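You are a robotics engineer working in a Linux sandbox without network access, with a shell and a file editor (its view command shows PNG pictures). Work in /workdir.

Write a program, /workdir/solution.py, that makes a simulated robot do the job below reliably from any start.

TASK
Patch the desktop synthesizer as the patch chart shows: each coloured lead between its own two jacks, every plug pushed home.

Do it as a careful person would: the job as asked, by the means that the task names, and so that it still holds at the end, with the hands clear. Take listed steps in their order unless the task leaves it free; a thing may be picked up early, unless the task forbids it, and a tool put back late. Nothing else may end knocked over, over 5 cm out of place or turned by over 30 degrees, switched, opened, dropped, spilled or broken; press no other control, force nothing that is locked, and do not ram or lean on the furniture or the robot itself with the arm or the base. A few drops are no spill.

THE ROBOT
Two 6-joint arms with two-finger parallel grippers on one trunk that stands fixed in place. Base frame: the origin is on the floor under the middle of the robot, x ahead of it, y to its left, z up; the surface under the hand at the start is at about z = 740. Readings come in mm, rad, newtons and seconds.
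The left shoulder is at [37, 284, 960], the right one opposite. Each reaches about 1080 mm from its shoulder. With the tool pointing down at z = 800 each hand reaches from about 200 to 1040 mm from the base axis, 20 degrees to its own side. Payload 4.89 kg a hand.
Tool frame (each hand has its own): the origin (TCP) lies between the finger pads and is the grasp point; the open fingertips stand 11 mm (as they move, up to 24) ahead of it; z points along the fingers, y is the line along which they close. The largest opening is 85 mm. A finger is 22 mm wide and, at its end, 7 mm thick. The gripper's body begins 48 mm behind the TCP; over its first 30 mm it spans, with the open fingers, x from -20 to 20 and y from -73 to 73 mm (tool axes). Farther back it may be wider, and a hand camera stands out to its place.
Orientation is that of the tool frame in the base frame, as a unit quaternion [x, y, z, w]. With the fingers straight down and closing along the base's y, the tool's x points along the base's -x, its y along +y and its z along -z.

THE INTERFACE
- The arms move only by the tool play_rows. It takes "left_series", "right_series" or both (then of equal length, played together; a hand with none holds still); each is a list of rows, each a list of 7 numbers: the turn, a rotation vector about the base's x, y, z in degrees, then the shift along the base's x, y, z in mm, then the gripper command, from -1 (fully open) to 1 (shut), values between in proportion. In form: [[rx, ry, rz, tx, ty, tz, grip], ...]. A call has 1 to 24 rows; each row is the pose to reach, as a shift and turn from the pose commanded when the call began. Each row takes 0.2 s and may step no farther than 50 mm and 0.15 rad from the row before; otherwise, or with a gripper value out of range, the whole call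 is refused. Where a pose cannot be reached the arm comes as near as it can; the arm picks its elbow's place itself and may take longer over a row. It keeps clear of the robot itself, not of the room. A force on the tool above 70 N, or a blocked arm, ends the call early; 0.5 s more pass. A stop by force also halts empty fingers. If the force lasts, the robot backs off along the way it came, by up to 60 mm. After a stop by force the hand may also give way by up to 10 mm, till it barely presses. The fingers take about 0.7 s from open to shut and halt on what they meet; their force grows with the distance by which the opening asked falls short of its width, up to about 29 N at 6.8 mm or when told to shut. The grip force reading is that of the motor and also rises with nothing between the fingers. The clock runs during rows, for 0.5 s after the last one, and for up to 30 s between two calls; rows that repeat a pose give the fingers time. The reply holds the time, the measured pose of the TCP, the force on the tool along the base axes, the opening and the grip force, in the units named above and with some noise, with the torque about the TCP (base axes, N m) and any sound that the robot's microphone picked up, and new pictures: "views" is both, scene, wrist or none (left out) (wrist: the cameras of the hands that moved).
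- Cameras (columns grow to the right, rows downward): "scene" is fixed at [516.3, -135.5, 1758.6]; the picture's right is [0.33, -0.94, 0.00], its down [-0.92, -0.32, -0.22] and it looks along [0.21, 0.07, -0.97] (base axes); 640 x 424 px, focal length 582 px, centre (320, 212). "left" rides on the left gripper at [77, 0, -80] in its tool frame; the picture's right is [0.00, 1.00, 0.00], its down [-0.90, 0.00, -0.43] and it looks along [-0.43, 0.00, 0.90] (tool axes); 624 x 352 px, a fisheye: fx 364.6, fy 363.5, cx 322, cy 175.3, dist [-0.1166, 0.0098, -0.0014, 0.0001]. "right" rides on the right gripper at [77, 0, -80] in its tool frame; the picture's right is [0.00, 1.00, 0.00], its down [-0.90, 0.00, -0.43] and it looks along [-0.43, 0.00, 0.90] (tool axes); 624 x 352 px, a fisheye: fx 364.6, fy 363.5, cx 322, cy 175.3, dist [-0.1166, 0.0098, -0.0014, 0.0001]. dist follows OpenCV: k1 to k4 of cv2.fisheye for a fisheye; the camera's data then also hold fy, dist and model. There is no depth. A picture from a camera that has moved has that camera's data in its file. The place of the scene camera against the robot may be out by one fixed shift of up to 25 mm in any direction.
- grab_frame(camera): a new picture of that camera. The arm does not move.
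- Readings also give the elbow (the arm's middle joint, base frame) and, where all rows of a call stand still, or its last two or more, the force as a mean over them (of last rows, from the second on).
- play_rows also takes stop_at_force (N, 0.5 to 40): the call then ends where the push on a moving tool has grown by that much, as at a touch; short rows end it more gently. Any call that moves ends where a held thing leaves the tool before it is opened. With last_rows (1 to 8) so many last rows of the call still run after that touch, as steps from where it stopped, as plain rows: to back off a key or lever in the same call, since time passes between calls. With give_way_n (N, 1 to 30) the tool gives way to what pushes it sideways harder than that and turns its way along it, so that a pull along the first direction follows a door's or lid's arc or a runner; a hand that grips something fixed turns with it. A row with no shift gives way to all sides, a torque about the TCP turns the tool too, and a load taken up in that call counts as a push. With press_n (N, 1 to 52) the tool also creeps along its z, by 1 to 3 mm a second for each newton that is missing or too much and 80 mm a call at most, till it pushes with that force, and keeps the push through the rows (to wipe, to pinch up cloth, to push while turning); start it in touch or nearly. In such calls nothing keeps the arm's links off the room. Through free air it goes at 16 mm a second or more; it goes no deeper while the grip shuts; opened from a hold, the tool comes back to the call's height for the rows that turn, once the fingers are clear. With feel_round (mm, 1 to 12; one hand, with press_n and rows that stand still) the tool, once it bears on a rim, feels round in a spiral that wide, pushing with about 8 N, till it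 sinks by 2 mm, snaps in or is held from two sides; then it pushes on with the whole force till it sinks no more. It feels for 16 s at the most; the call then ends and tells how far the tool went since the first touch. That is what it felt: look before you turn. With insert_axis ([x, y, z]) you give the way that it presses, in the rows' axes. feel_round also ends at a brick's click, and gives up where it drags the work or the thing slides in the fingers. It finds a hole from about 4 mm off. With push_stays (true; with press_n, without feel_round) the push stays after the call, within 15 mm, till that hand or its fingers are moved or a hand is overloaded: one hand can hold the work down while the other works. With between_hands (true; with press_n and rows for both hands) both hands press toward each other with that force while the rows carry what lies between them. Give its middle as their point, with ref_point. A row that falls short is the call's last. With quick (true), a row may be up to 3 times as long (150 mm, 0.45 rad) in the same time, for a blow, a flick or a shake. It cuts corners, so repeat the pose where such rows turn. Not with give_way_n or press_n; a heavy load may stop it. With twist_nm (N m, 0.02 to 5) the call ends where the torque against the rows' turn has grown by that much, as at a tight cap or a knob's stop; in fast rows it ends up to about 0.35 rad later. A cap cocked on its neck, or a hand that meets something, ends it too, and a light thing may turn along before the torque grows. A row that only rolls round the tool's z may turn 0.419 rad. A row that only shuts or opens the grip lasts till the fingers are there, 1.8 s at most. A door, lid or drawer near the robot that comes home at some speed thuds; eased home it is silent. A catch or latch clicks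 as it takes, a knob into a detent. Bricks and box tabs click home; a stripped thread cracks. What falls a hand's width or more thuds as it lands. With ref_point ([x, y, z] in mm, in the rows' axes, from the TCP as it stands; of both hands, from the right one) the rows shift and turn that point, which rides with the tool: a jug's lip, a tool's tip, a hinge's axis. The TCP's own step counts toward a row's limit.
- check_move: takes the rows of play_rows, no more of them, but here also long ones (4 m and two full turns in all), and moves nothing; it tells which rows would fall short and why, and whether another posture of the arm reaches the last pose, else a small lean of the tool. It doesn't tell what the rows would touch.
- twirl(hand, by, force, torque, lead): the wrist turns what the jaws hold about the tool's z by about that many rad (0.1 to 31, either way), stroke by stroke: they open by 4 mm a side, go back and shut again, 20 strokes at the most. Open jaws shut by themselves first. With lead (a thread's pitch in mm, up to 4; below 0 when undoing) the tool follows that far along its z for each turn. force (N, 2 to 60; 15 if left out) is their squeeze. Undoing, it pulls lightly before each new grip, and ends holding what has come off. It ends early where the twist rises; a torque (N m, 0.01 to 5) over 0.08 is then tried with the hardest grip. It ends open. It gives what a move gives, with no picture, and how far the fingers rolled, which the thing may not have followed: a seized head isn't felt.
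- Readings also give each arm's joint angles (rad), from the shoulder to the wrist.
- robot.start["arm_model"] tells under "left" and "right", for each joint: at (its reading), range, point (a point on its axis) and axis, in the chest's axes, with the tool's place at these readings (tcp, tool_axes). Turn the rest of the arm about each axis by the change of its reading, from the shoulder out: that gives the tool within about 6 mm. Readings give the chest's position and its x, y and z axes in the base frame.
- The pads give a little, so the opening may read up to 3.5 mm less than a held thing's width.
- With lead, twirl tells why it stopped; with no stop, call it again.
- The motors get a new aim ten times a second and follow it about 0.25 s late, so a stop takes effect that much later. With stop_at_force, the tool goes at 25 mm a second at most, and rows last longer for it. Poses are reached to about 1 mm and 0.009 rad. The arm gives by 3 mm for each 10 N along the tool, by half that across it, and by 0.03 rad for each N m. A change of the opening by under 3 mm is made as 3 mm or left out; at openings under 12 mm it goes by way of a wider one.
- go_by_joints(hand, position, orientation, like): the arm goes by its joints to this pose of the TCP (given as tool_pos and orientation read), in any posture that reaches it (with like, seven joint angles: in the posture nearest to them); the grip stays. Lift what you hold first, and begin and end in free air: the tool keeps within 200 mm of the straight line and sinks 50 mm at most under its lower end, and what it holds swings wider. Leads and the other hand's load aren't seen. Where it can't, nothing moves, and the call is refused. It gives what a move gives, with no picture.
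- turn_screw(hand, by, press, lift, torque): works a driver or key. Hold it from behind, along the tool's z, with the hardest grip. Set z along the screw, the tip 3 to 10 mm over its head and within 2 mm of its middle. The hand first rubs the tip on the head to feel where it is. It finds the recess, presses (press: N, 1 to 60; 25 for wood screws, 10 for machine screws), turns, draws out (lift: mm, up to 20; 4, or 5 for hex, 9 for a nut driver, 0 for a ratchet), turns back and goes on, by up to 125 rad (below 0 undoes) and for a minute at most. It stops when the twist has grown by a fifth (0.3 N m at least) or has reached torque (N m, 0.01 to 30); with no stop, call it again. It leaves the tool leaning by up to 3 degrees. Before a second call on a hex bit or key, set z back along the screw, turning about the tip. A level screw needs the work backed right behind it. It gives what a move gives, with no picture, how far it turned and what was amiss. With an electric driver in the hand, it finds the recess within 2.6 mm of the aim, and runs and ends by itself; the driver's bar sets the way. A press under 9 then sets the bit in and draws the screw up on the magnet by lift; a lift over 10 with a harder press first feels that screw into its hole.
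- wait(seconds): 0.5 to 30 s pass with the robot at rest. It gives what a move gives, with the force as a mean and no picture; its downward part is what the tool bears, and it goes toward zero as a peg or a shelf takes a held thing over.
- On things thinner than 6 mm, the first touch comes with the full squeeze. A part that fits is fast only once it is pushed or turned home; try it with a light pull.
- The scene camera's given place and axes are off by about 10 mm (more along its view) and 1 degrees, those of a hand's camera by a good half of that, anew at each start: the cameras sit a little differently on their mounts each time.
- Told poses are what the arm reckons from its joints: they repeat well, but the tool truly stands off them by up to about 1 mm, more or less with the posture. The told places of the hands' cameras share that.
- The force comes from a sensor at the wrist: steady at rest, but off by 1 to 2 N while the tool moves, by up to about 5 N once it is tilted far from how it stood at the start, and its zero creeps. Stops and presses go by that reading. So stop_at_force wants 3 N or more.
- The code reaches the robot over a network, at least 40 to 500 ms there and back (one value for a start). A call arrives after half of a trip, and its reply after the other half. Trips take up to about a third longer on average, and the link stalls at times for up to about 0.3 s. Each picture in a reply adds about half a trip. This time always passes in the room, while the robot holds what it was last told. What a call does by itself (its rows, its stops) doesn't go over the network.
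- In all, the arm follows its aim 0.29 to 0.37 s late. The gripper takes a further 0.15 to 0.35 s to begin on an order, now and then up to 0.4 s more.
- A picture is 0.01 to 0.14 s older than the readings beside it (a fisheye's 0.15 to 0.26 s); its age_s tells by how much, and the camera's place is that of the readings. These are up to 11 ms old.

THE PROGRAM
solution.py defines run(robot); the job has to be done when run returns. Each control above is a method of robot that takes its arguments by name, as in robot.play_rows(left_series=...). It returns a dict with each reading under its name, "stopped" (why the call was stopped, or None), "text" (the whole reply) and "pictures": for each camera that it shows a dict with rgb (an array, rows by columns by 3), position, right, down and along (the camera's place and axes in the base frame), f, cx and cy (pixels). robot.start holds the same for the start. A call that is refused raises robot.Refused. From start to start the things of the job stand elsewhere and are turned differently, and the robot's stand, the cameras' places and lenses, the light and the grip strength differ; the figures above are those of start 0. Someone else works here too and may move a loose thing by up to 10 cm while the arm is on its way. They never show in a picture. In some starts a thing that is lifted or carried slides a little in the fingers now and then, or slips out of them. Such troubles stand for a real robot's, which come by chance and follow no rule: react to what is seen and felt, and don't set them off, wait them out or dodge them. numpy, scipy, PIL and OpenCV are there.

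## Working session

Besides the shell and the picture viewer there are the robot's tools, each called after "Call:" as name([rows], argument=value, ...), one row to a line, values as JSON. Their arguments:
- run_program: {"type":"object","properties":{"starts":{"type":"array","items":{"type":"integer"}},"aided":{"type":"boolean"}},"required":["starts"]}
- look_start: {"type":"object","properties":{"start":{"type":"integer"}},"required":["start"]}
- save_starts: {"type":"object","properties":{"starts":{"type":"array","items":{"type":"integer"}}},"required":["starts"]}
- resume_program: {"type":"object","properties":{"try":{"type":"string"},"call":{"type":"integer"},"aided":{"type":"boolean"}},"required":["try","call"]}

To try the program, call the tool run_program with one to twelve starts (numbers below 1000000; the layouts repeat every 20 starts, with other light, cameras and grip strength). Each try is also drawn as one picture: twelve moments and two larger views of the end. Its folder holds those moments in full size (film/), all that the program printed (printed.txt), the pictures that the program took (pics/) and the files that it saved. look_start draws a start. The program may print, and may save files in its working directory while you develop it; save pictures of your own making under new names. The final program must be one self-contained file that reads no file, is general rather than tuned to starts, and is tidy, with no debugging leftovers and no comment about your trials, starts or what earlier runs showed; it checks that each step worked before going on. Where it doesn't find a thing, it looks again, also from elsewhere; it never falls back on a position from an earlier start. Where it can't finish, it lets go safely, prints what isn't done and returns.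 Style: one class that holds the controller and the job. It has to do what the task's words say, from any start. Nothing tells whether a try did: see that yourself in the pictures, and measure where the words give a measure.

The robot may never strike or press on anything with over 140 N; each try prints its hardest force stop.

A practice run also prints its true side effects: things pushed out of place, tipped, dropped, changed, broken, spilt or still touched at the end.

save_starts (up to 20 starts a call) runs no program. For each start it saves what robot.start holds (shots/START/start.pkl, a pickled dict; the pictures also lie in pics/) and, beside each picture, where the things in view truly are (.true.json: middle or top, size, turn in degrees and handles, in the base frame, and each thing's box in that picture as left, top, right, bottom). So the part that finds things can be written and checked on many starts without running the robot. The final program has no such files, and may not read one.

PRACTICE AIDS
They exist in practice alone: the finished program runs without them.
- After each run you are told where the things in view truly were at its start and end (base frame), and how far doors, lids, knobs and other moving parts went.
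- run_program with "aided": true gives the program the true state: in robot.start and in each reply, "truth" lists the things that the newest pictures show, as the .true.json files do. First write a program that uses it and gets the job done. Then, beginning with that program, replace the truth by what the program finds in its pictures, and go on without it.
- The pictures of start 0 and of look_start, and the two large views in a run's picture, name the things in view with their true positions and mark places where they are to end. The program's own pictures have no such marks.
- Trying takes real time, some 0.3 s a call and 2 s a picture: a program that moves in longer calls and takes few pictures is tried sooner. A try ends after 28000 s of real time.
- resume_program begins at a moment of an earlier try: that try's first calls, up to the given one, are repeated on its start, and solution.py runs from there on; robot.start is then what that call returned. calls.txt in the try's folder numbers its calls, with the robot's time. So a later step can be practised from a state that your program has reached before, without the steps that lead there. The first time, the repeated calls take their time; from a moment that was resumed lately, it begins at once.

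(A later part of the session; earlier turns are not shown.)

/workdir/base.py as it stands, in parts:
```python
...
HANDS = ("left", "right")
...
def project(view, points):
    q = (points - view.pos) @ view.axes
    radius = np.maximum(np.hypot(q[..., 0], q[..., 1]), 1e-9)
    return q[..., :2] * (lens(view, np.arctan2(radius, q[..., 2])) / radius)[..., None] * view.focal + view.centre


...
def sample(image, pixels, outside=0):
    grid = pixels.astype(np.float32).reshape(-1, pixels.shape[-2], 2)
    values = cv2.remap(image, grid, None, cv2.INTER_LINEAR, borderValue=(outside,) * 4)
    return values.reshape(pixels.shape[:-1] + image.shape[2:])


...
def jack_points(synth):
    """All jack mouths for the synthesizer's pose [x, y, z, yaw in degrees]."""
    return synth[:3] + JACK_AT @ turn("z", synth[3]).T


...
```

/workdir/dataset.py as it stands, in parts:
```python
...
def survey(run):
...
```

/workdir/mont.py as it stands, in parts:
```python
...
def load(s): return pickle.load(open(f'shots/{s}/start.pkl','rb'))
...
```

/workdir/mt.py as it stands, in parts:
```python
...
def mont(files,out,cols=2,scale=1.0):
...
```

```bash
cd /workdir; cat lib.py; echo ------; cat runs/008_start3/solution.py; echo -----; cat dataset.py; echo ----; cat mt.py; ls runs
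```

```text
import numpy as np, pickle, cv2, os
from scipy.spatial.transform import Rotation as Rot
DOWN=np.diag([-1.,1,-1])
def rv(v): return Rot.from_rotvec(v).as_matrix()
def Rz(d): return rv([0,0,np.radians(d)])
def Ry(d): return rv([0,np.radians(d),0])
def Rx(d): return rv([np.radians(d),0,0])
def unit(v): v=np.asarray(v,float); return v/np.linalg.norm(v)
class Dev:
    def __init__(s,robot):
        s.r=robot; s.last=robot.start; s.grip={h:1-2*min(robot.start[h+'_opening'],85)/85 for h in ('left','right')}; s.log=[]
    def pose(s,h):
        return np.array(s.last[h+'_tool_pos'],float),Rot.from_quat(s.last[h+'_orientation']).as_matrix()
    def keep(s,rep,tag=''):
        s.last={**s.last,**rep}
        s.log.append((tag,rep))
        return rep
    def move(s,h,p=None,R=None,grip=None,step=40,astep=0.13,tag='',hold=0,**kw):
        p0,R0=s.pose(h)
        p=p0 if p is None else np.array(p,float); R=R0 if R is None else R
        if grip is not None: s.grip[h]=grip
        d=p-p0; w=Rot.from_matrix(R@R0.T).as_rotvec()
        n=int(max(1,np.ceil(np.linalg.norm(d)/step),np.ceil(np.linalg.norm(w)/astep)))
        done=0
        while done<n:
            m=min(24-hold,n-done)
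            rows=[[*np.degrees(w*(i+1)/n),*(d*(i+1)/n),s.grip[h]] for i in range(m)]
            done+=m
            k=dict(kw)
            if done<n: k.pop('views',None)
            else: rows+=[rows[-1]]*hold
            rep=s.keep(s.r.play_rows(**{h+'_series':[[float(x) for x in r] for r in rows]},**k),tag)
            if rep['stopped']:
                print('STOPPED',tag,rep['stopped']); break
        p1,R1=s.pose(h)
        print(tag,h,'t',rep['clock'],'pos',p1,'err',np.round(p1-p,1),np.round(np.degrees(Rot.from_matrix(R1@R.T).as_rotvec()),2),'F',rep[h+'_contact_force'],'open',rep[h+'_opening'],rep[h+'_grip_force'],'q',rep[h+'_joint angles'])
        return rep
    def snap(s,c,tag=''):
        return s.keep(s.r.grab_frame(camera=c),tag)
    def save(s,name='log.pkl'):
        pickle.dump(s.log,open(name,'wb'))
def G(w): return 1-2*w/85
def grasp_R(d,alpha):
    a=np.radians(alpha); d=unit(d); dn=np.array([0,0,-1.]); dn=unit(dn-d*(dn@d))
    z=np.cos(a)*dn+np.sin(a)*d; x=np.cos(a)*d-np.sin(a)*dn
    return np.array([x,np.cross(z,x),z]).T
def insert_R(yaw,alpha):
    return Rz(yaw)@Ry(-(90-alpha))@DOWN
def look_R(fwd,up=(0,0,1)):
    a=unit(fwd); dwn=-np.array(up,float); dwn=unit(dwn-a*(a@dwn))
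    Ct=np.array([[0,1,0],[-0.9026,0,-0.4305],[-0.4305,0,0.9026]]).T
    return np.array([np.cross(dwn,a),dwn,a]).T@Ct.T
def plugs(rep):
    for t in rep.get('truth',[]):
        if 'plug' in t['name'] or 'synthesizer' in t['name']: print('   ',t['name'],t['centre'],t['yaw'],t['tilt'])
def jack(c,r): return np.array([722.9,-157.4,790.1])+Rz(3.55)@[-48*r,-(c-3)*42,0]
------
import sys,os,time,pickle
sys.path.insert(0,'/workdir')
from base import *
class P:
    def __init__(self,robot):
        self.robot=robot; self.state=dict(robot.start); self.aim={h:self.pose(h) for h in HANDS}; self.opening={h:85.0 for h in HANDS}; self.log=[]
    def pose(self,hand):
        return np.array(self.state[hand+"_tool_pos"]),Rotation.from_quat(self.state[hand+"_orientation"]).as_matrix()
    def go(self,tag,look=True,**paths):
        series={}
        for hand,path in paths.items():
            p0,R0=self.aim[hand]; rows=[]
            for p,R in path:
                w=rotvec(R@R0.T); n=int(max(1,np.ceil(np.linalg.norm(p-p0)/48),np.ceil(np.linalg.norm(w)/0.145)))
                rows+=[(p0+(p-p0)*i/n,from_rotvec(w*i/n)@R0) for i in range(1,n+1)]; p0,R0=np.array(p),R
            series[hand]=rows
        n=max(map(len,series.values()))+(1 if look else 0)
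        for k in range(0,n,24):
            args={}
            for hand,rows in series.items():
                part=(rows+rows[-1:]*n)[k:min(n,k+24)]; p0,R0=self.aim[hand]
                args[hand+'_series']=[[*map(float,np.degrees(rotvec(R@R0.T))),*map(float,p-p0),1-2*self.opening[hand]/85] for p,R in part]
                self.aim[hand]=part[-1]
            if look and k+24>=n: args['views']='wrist'
            r=self.robot.play_rows(**args); self.state.update(r); self.log.append((tag,r))
        for h in paths: print(tag,h,r['clock'],r['stopped'],(self.pose(h)[0]-self.aim[h][0]).round(1),r[h+'_contact_force'],r[h+'_joint angles'])
        return r
def run(robot):
    t=time.time(); print(time.ctime())
    s=P(robot)
    n,sy=max((find_synth(make_view(c,p),np.array([720,0,790.]),(300,500)) for c,p in robot.start['pictures'].items()),key=lambda x:x[0])
    def leads(h,k):
        F=turn('z',sy[3]); tgt=np.array([sy[0]-20,sy[1]+SIDE[h]*310,746])
        return gaze(tgt+([0,0,330],[-170,-SIDE[h]*10,270],[-60,SIDE[h]*110,230])[k],tgt,0)
    for h,o in (('right','left'),('left','right')):
        for k in range(3):
            F=turn('z',sy[3]); mid=sy[:3]+F@[-36,0,0]
            if k==0: s.go('leads',**{o:[leads(o,0)]})
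            eye,yaw=[([-30,0,230],0),([-70,-SIDE[h]*-80,170],-SIDE[h]*55),([-150,-SIDE[h]*40,90],SIDE[h]*15)][k]
            r=s.go('synth',**{h:[gaze(mid+F@eye,mid,sy[3]+yaw)]},**({o:[leads(o,k)]} if k else {}))
            if k==0:
                n,sy=find_synth(make_view(h,r['pictures'][h]),sy[:3],(160,260)); print(n,sy)
        s.go('chart',**{h:[gaze(sy[:3]+F@[-70,0,230],sy[:3]+F@[260,0,100],sy[3])]})
    pickle.dump(s.log,open('log.pkl','wb'))
    print(time.ctime())
-----
from base import *
import pickle,glob,time
def survey(run):
    log=pickle.load(open(run+'/log.pkl','rb')); out={}
    truth=[t for t in log[0][1]['truth']]
    for h,sl in (('right',log[1:5]),('left',log[6:10])):
        views=[make_view(h,r['pictures'][h]) for _,r in sl]
        n,sy=find_synth(views[0],np.array([720,0,790.]),(300,500))
        mount,sy,k,e=calibrate(views[:3],sy)
        lv=[log[i][1]['pictures'][h] for i in ((5,7,8) if h=='right' else (0,2,3))]
        out[h]=dict(mount=mount,synth=sy,k=k,e=e,chart=remounted(views[3],mount),panel=[remounted(v,mount) for v in views[:3]],leads=[remounted(make_view(h,p),mount) for p in lv])
    out['truth']=truth
    return out
if __name__=='__main__':
    D={}
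    for run in sorted(glob.glob('runs/008_*')):
        t=time.time(); o=D[run]=survey(run)
        for h in HANDS: print(run,h,o[h]['mount'].round(2),o[h]['synth'].round(2),o[h]['k'],round(o[h]['e'],2),round(time.time()-t,1))
    pickle.dump(D,open('tmp/survey.pkl','wb'))
----
import cv2,numpy as np,sys,glob
def mont(files,out,cols=2,scale=1.0):
    ims=[]
    for f in files:
        im=cv2.imread(f) if isinstance(f,str) else f
        if im.shape[:2]!=(352,624): im=cv2.resize(im,(624,352),interpolation=cv2.INTER_AREA)
        if scale!=1: im=cv2.resize(im,None,fx=scale,fy=scale,interpolation=cv2.INTER_AREA if scale<1 else cv2.INTER_CUBIC)
        if isinstance(f,str): cv2.putText(im,f.split('/')[-1][:-4],(3,14),0,0.5,(0,255,255),1)
        ims.append(im)
    while len(ims)%cols: ims.append(ims[0]*0)
    cv2.imwrite(out,np.vstack([np.hstack(ims[i:i+cols]) for i in range(0,len(ims),cols)]))
if __name__=='__main__':
    mont(sys.argv[4:],sys.argv[1],int(sys.argv[2]),float(sys.argv[3]))
002_start1
003_start0
004_start0
005_start0
006_start0
008_start13
008_start15
008_start18
008_start3
008_start4
008_start9
009_start0
010_start0
```

View /workdir/start0/pics/000_scene.png

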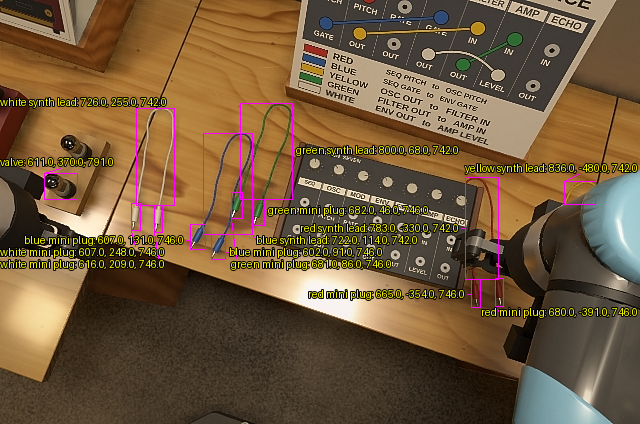

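```bash
cd /workdir; python3 -c "
import cv2,glob
from mt import mont
fs=[f'shots/{i}/pics/'+sorted(x.split('/')[-1] for x in glob.glob(f'shots/{i}/pics/*scene*.png'))[0] for i in range(20)]
ims=[]
for i,f in enumerate(fs):
    im=cv2.imread(f)[20:300,90:560]; im=cv2.resize(im,(470,280)); cv2.putText(im,str(i),(3,20),0,0.8,(0,255,255),2); ims.append(im)
import numpy as np
cv2.imwrite('tmp/all20a.png',np.vstack([np.hstack(ims[i:i+4]) for i in range(0,20,4)]))
"; cat shots/0/pics/000_scene.true.json | head -c 2500
```

```text
{"time_s": 0.0, "things": [{"name": "red synth lead", "centre": [783.0, -330.0, 742.0], "corners": [[687.0, -346.0, 746.0], [701.0, -383.0, 746.0], [861.0, -315.0, 742.0], [851.0, -288.0, 742.0]], "top_z": 746.0, "box": [465, 177, 498, 279]}, {"name": "red mini plug", "centre": [665.0, -354.0, 746.0], "size": [12.0, 12.0, 48.0], "yaw": 111.0, "tilt": 90, "foot_top_z": [740.0, 752.0], "box": [471, 279, 480, 307]}, {"name": "red mini plug", "centre": [680.0, -391.0, 746.0], "size": [12.0, 12.0, 48.0], "yaw": 111.0, "tilt": 90, "foot_top_z": [740.0, 752.0], "box": [495, 278, 503, 306]}, {"name": "blue synth lead", "centre": [722.0, 114.0, 742.0], "corners": [[630.0, 128.0, 746.0], [625.0, 88.0, 746.0], [807.0, 108.0, 742.0], [803.0, 133.0, 742.0]], "top_z": 746.0, "box": [203, 133, 252, 234]}, {"name": "blue mini plug", "centre": [607.0, 131.0, 746.0], "size": [12.0, 12.0, 48.0], "yaw": 82.0, "tilt": 90, "foot_top_z": [740.0, 752.0], "box": [190, 224, 205, 249]}, {"name": "blue mini plug", "centre": [602.0, 91.0, 746.0], "size": [12.0, 12.0, 48.0], "yaw": 82.0, "tilt": 90, "foot_top_z": [740.0, 752.0], "box": [211, 234, 225, 259]}, {"name": "yellow synth lead", "centre": [836.0, -480.0, 742.0], "corners": [[739.0, -479.0, 746.0], [910.0, -513.0, 742.0],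 [915.0, -484.0, 742.0], [747.0, -440.0, 746.0]], "top_z": 746.0, "box": [564, 181, 595, 204]}, {"name": "yellow mini plug", "centre": [725.0, -435.0, 746.0], "size": [12.0, 12.0, 48.0], "yaw": 77.0, "tilt": 90, "foot_top_z": [740.0, 752.0]}, {"name": "yellow mini plug", "centre": [716.0, -474.0, 746.0], "size": [12.0, 12.0, 48.0], "yaw": 77.0, "tilt": 90, "foot_top_z": [740.0, 752.0]}, {"name": "green synth lead", "centre": [800.0, 68.0, 742.0], "corners": [[704.0, 86.0, 746.0], [705.0, 46.0, 746.0], [879.0, 54.0, 742.0], [880.0, 86.0, 742.0]], "top_z": 746.0, "box": [240, 103, 292, 199]}, {"name": "green mini plug", "centre": [681.0, 86.0, 746.0], "size": [12.0, 12.0, 48.0], "yaw": 91.0, "tilt": 90, "foot_top_z": [740.0, 752.0], "box": [231, 192, 242, 218]}, {"name": "green mini plug", "centre": [682.0, 46.0, 746.0], "size": [12.0, 12.0, 48.0], "yaw": 91.0, "tilt": 90, "foot_top_z": [740.0, 752.0], "box": [253, 199, 264, 225]}, {"name": "white synth lead", "centre": [726.0, 255.0, 742.0], "corners": [[629.0, 253.0, 746.0], [638.0, 214.0, 746.0], [807.0, 258.0, 742.0], [801.0, 290.0, 742.0]], "top_z": 746.0, "box": [136, 108, 174, 205]}, {"name": "white mini plug", "centre": [607.0, 248.0, 746.0], "size": [12.
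```

View /workdir/tmp/all20a.png

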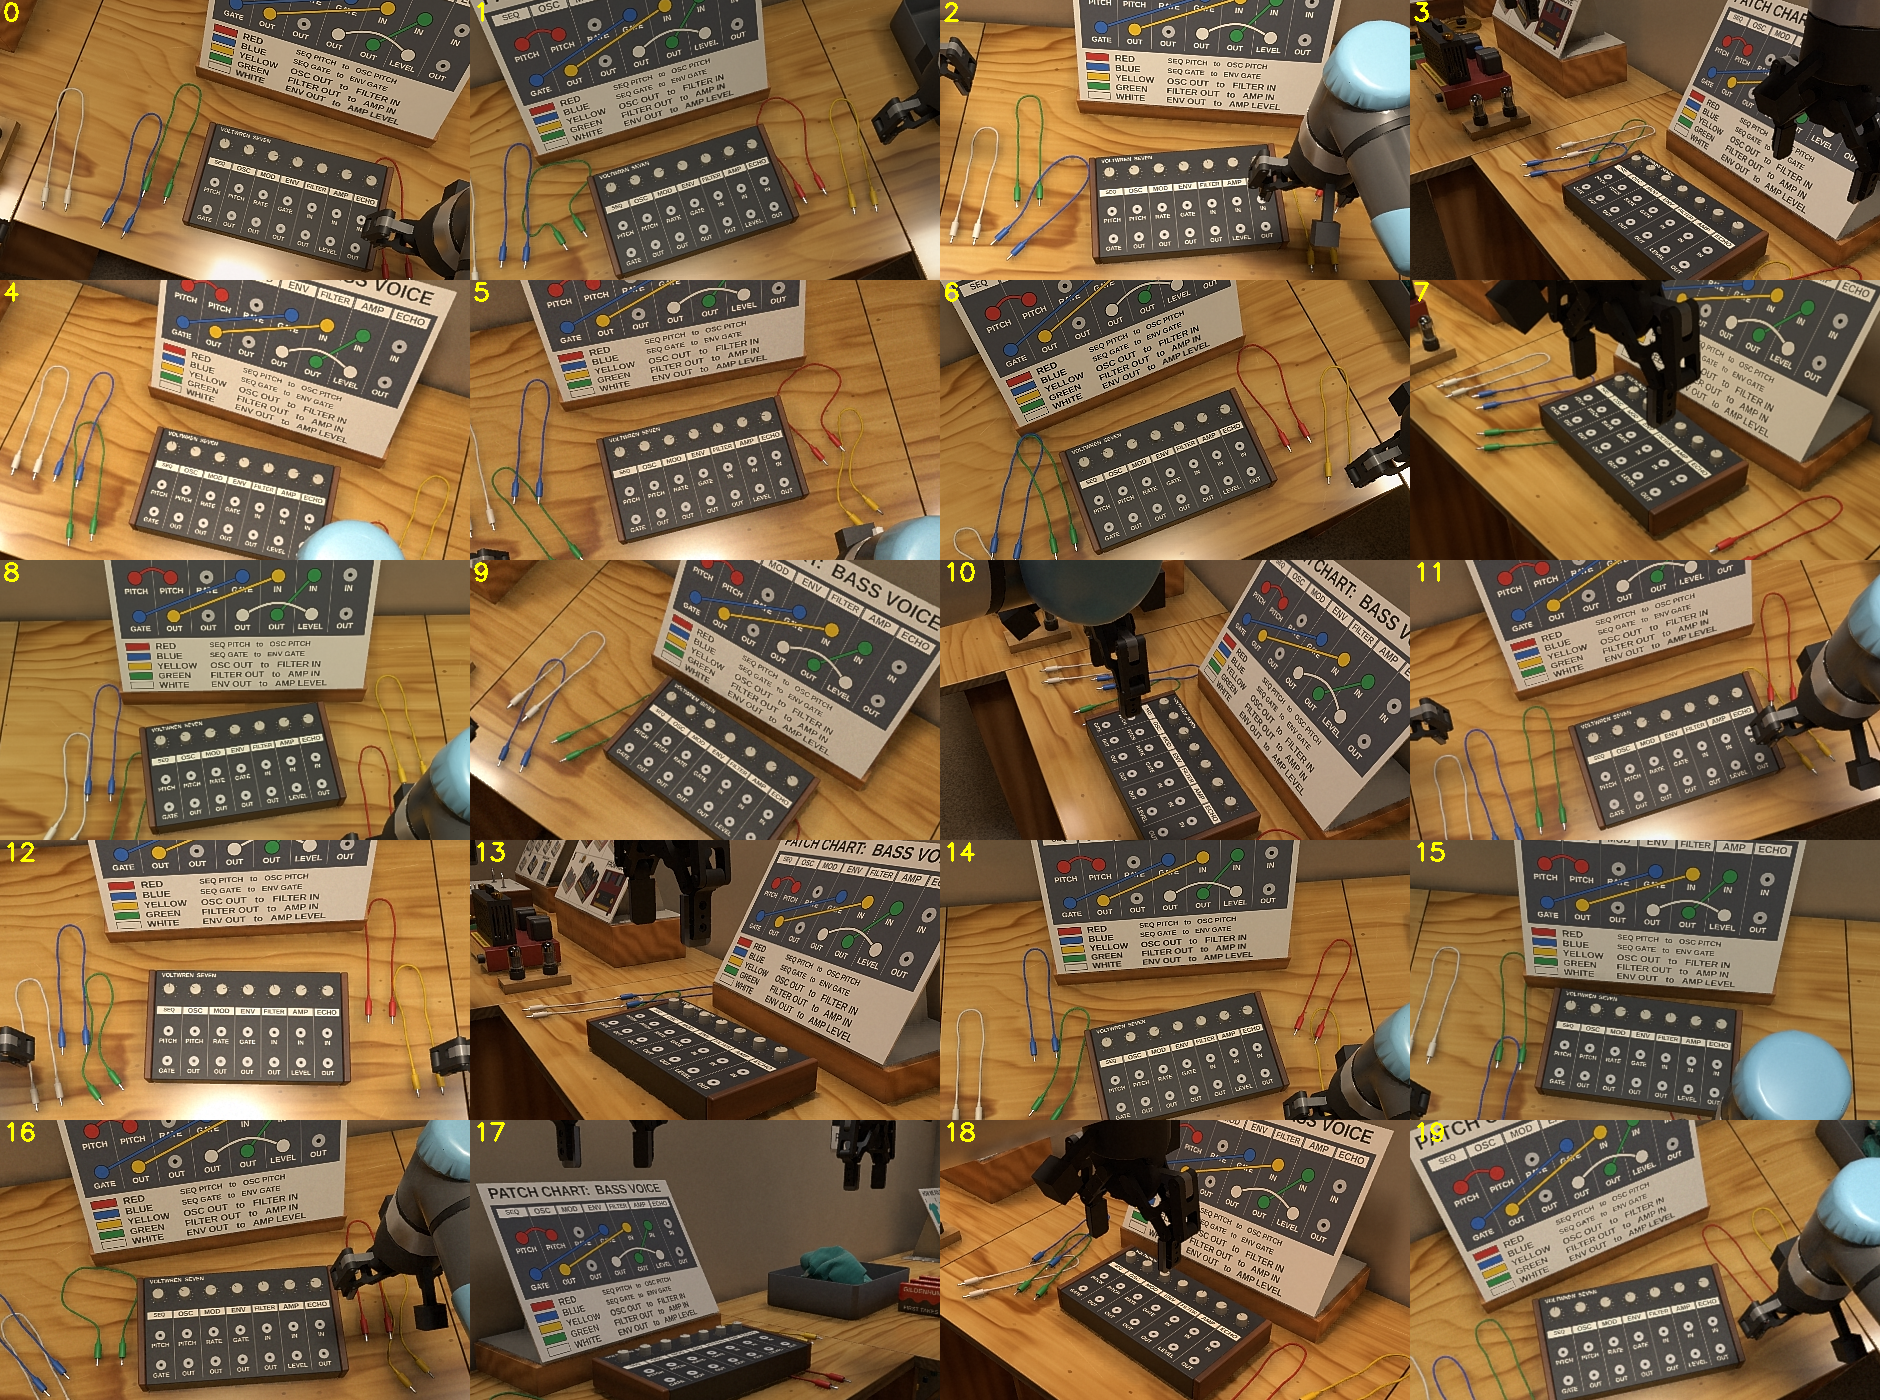

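```bash
cd /workdir; cat > plan_view.py <<'E'
import json,glob,numpy as np,cv2
COL=dict(red=(0,0,255),blue=(255,80,0),yellow=(0,200,230),green=(0,160,0),white=(120,120,120))
def things(i):
    seen={}
    for f in glob.glob(f'shots/{i}/pics/*.true.json'):
        for t in json.load(open(f))['things']:
            seen[(t['name'],tuple(t['centre']))]=t
    return list(seen.values())
if __name__=='__main__':
  ims=[]
  for i in range(20):
    im=np.full((300,560,3),255,np.uint8)
    P=lambda p:(int(280-p[1]*0.45),int((1100-p[0])*0.45))
    for t in things(i):
        c=np.array(t['centre']); n=t['name']; col=COL.get(n.split()[0],(0,0,0))
        if 'plug' in n:
            a=np.radians(t['yaw']+90); d=np.array([np.cos(a),np.sin(a),0]); cv2.line(im,P(c-24*d),P(c+10*d),col,5); cv2.line(im,P(c),P(c+24*d),col,1)
        elif 'lead' in n:
            cv2.polylines(im,[np.array([P(p) for p in t['corners']])],True,col,1)
        elif 'size' in t and 'yaw' in t:
            a=np.radians(t['yaw']); R=np.array([[np.cos(a),-np.sin(a)],[np.sin(a),np.cos(a)]]); s=np.array(t['size'][:2])/2
            cv2.polylines(im,[np.array([P(c[:2]+R@(s*k)) for k in ((1,1),(1,-1),(-1,-1),(-1,1))])],True,(0,0,0),1)
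            cv2.putText(im,n[:10],P(c),0,0.35,(0,0,0))
    cv2.putText(im,str(i),(3,20),0,0.8,(0,0,0),2); cv2.rectangle(im,(0,0),(559,299),(0,0,0)); ims.append(im)
  cv2.imwrite('tmp/plans.png',np.vstack([np.hstack(ims[i:i+4]) for i in range(0,20,4)]))
E
python3 plan_view.py
```

```text
(no output)
```

View /workdir/tmp/plans.png

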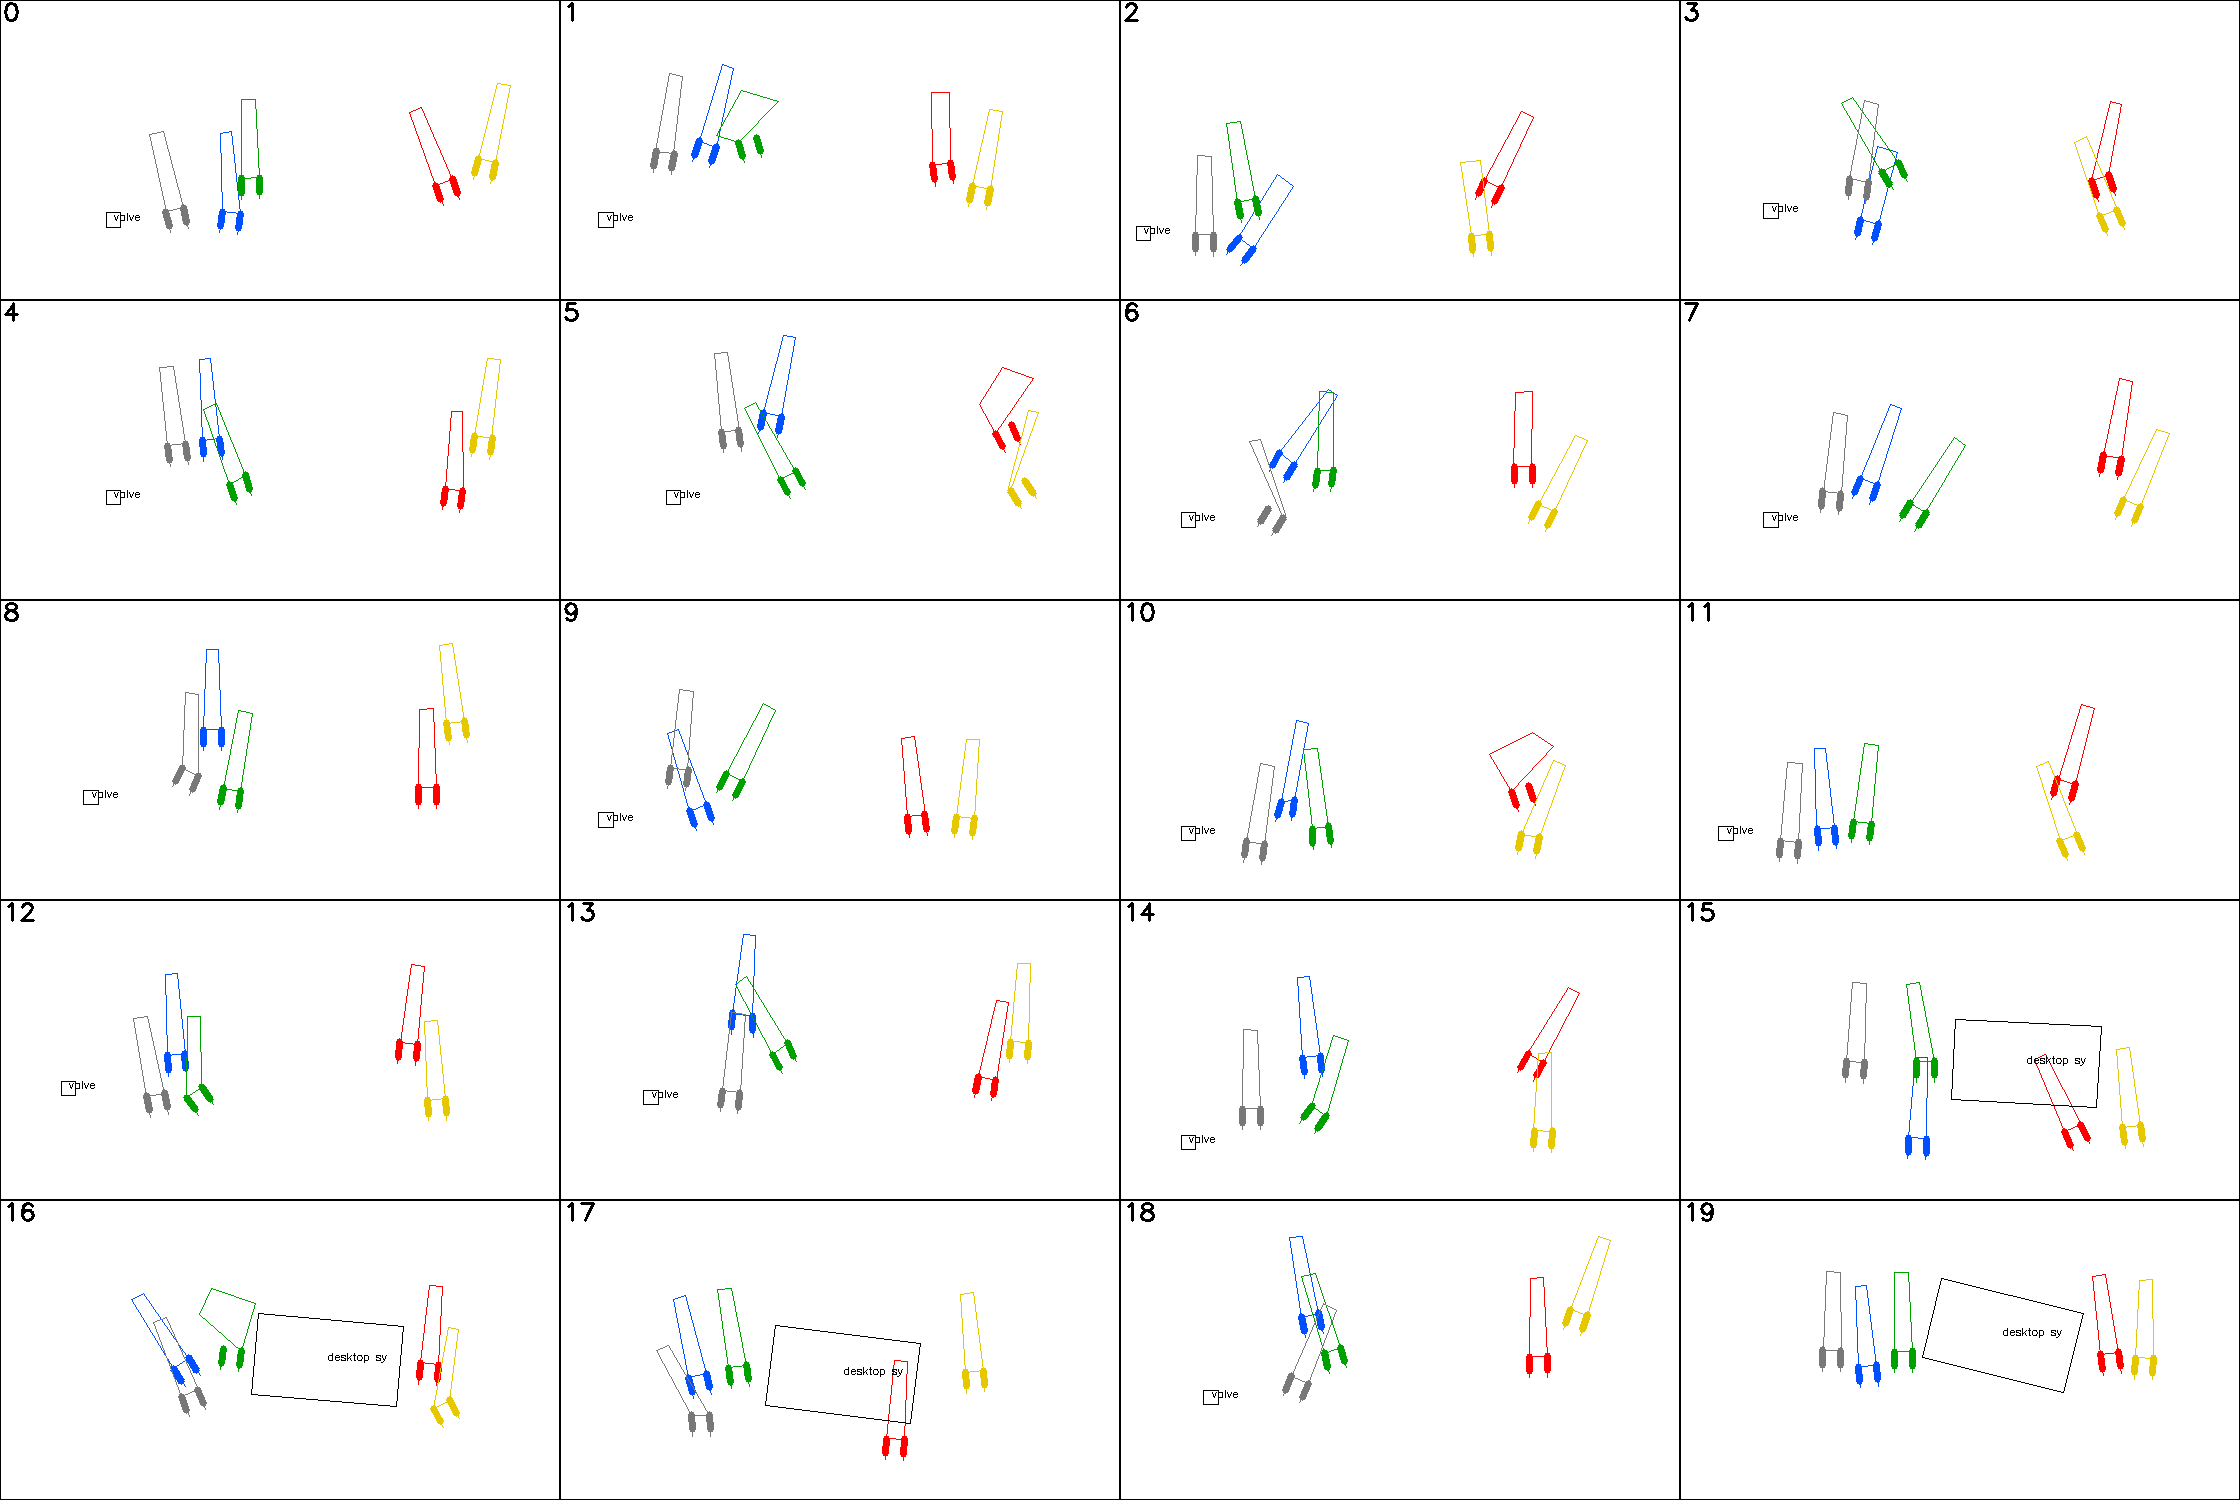

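```bash
cd /workdir; python3 -c "
from plan_view import things
for i in (15,17,0):
    for t in things(i):
        if 'red' in t['name'] or 'desktop' in t['name']: print(i,t)
"; ls shots/15/pics shots/17/pics; python3 mt.py tmp/a.png 3 1 shots/15/pics/*.png shots/17/pics/*.png
```

```text
15 {'name': 'red synth lead', 'centre': [679.0, -211.0, 742.0], 'corners': [[585.0, -232.0, 746.0], [601.0, -269.0, 746.0], [757.0, -191.0, 742.0], [745.0, -165.0, 742.0]], 'top_z': 746.0, 'box': [62, 123, 99, 163]}
15 {'name': 'red mini plug', 'centre': [564.0, -242.0, 746.0], 'size': [12.0, 12.0, 48.0], 'yaw': 115.0, 'tilt': 90, 'foot_top_z': [740.0, 752.0], 'box': [61, 96, 80, 129]}
15 {'name': 'red mini plug', 'centre': [580.0, -278.0, 746.0], 'size': [12.0, 12.0, 48.0], 'yaw': 115.0, 'tilt': 90, 'foot_top_z': [740.0, 752.0], 'box': [49, 109, 67, 139]}
15 {'name': 'desktop synthesizer', 'centre': [737.0, -147.0, 772.0], 'size': [324.0, 180.0, 64.0], 'yaw': -93.0, 'tilt': 0, 'foot_top_z': [740.0, 804.0], 'box': [42, 155, 242, 297]}
17 {'name': 'red synth lead', 'centre': [664.0, -130.0, 742.0], 'corners': [[568.0, -144.0, 746.0], [742.0, -149.0, 742.0], [743.0, -120.0, 742.0], [570.0, -104.0, 746.0]], 'top_z': 746.0, 'box': [51, 79, 78, 110]}
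17 {'name': 'red mini plug', 'centre': [547.0, -102.0, 746.0], 'size': [12.0, 12.0, 48.0], 'yaw': 87.0, 'tilt': 90, 'foot_top_z': [740.0, 752.0], 'box': [63, 49, 78, 84]}
17 {'name': 'red mini plug', 'centre': [545.0, -142.0, 746.0], 'size': [12.0, 12.0, 48.0], 'yaw': 87.0, 'tilt': 90, 'foot_top_z': [740.0, 752.0], 'box': [48, 53, 63, 87]}
17 {'name': 'desktop synthesizer', 'centre': [712.0, -7.0, 772.0], 'size': [324.0, 180.0, 64.0], 'yaw': -97.0, 'tilt': 0, 'foot_top_z': [740.0, 804.0], 'box': [38, 83, 231, 251]}
0 {'name': 'red synth lead', 'centre': [783.0, -330.0, 742.0], 'corners': [[687.0, -346.0, 746.0], [701.0, -383.0, 746.0], [861.0, -315.0, 742.0], [851.0, -288.0, 742.0]], 'top_z': 746.0}
0 {'name': 'red mini plug', 'centre': [665.0, -354.0, 746.0], 'size': [12.0, 12.0, 48.0], 'yaw': 111.0, 'tilt': 90, 'foot_top_z': [740.0, 752.0], 'box': [25, 173, 32, 186]}
0 {'name': 'red mini plug', 'centre': [680.0, -391.0, 746.0], 'size': [12.0, 12.0, 48.0], 'yaw': 111.0, 'tilt': 90, 'foot_top_z': [740.0, 752.0], 'box': [18, 179, 27, 200]}
shots/15/pics:
000_left.json
000_left.png
000_left.true.json
000_right.json
000_right.png
000_right.true.json
000_scene.json
000_scene.png
000_scene.true.json

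shots/17/pics:
000_left.json
000_left.png
000_left.true.json
000_right.json
000_right.png
000_right.true.json
000_scene.json
000_scene.png
000_scene.true.json
```

View /workdir/tmp/a.png

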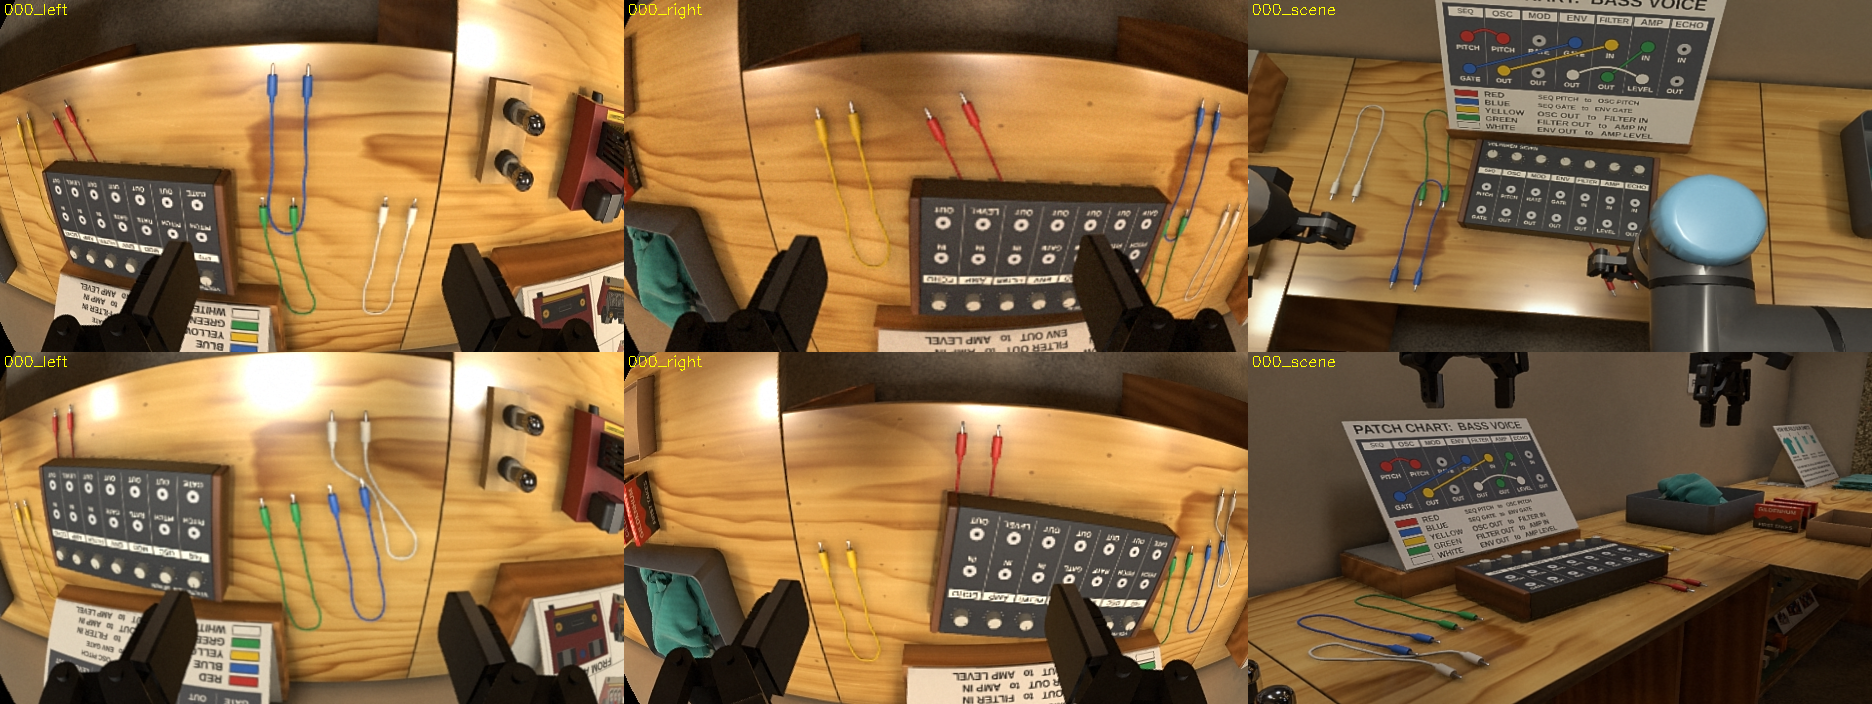

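```bash
cd /workdir; cat > vis.py <<'E'
from base import *
COLOURS=("red","blue","yellow","green","white")
def ramp(v,zero,one): return np.clip((v-zero)/(one-zero),0,1)
def white_point(view,synth):
    around=np.radians(np.arange(0,360,30))
    ring=jack_points(synth)[:,None]+5.2*np.stack([np.cos(around),np.sin(around),0*around],1)
    return np.median(sample(view.rgb,project(view,ring)).reshape(-1,3),axis=0).astype(float)
def likeness(rgb,white,colour):
    r,g,b=np.moveaxis(cv2.GaussianBlur(rgb.astype(np.float32),(0,0),0.6)/white.astype(np.float32),2,0)
    total=r+g+b+0.08
    warm,lime=(r-g)/total,(g-b)/total
    if colour=='red': return ramp(warm-1.2*abs(lime),0.06,0.22)
    if colour=='blue': return ramp(-lime-0.3*warm,0.08,0.2)
    if colour=='green': return ramp(np.minimum(-warm,1.5*lime),0.0,0.14)
    if colour=='yellow': return ramp(lime-0.7*abs(warm),0.11,0.19)
    return ramp(abs(warm)+abs(lime),0.17,0.07)*ramp(total,0.9,1.4)
E
cat > t8.py <<'E'
from vis import *
import pickle
from mt import mont
D=pickle.load(open('tmp/survey.pkl','rb'))
ims=[]
PAL=dict(red=(0,0,255),blue=(255,60,0),yellow=(0,220,255),green=(0,200,0),white=(255,255,255))
for run,o in D.items():
    for h in HANDS:
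        w=white_point(o[h]['panel'][0],o[h]['synth']); print(run,h,w,[white_point(v,o[h]['synth']) for v in o[h]['panel'][1:]])
        v=o[h]['leads'][0 if h=='left' else 1]
        m=sum(likeness(v.rgb,w,c)[...,None]*np.array(PAL[c]) for c in COLOURS)
        ims+=[v.rgb[...,::-1].copy(),np.clip(m,0,255).astype(np.uint8)]
mont(ims,'tmp/a.png',4,0.8)
E
python3 t8.py
```

```text
runs/008_start13 left [225.5 207.  188. ] [array([225., 209., 192.]), array([241., 222., 203.])]
runs/008_start13 right [197. 179. 162.] [array([227.5, 208.5, 190. ]), array([233., 217., 198.])]
runs/008_start15 left [207.5 194.5 178.5] [array([200., 187., 174.]), array([222., 211., 196.])]
runs/008_start15 right [148.  129.5 111.5] [array([186.5, 167.5, 149. ]), array([231., 208., 187.])]
runs/008_start18 left [202. 189. 168.] [array([193.5, 181. , 160. ]), array([204., 191., 169.])]
runs/008_start18 right [220. 208. 191.] [array([166.5, 156.5, 141. ]), array([214., 202., 187.])]
runs/008_start3 left [205.  186.5 162. ] [array([190., 173., 151.]), array([227., 210., 184.])]
runs/008_start3 right [234.  218.5 201. ] [array([202. , 186.5, 171.5]), array([241., 227., 210.])]
runs/008_start4 left [255. 252. 222.] [array([255., 251., 222.]), array([255., 248., 220.])]
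runs/008_start4 right [170. 157. 141.] [array([198.5, 186. , 167. ]), array([230., 225., 212.])]
runs/008_start9 left [181. 172. 157.] [array([184. , 174.5, 158.5]), array([204., 194., 179.])]
runs/008_start9 right [164.  157.  144.5] [array([181. , 173.5, 159.5]), array([216., 208., 194.])]
```

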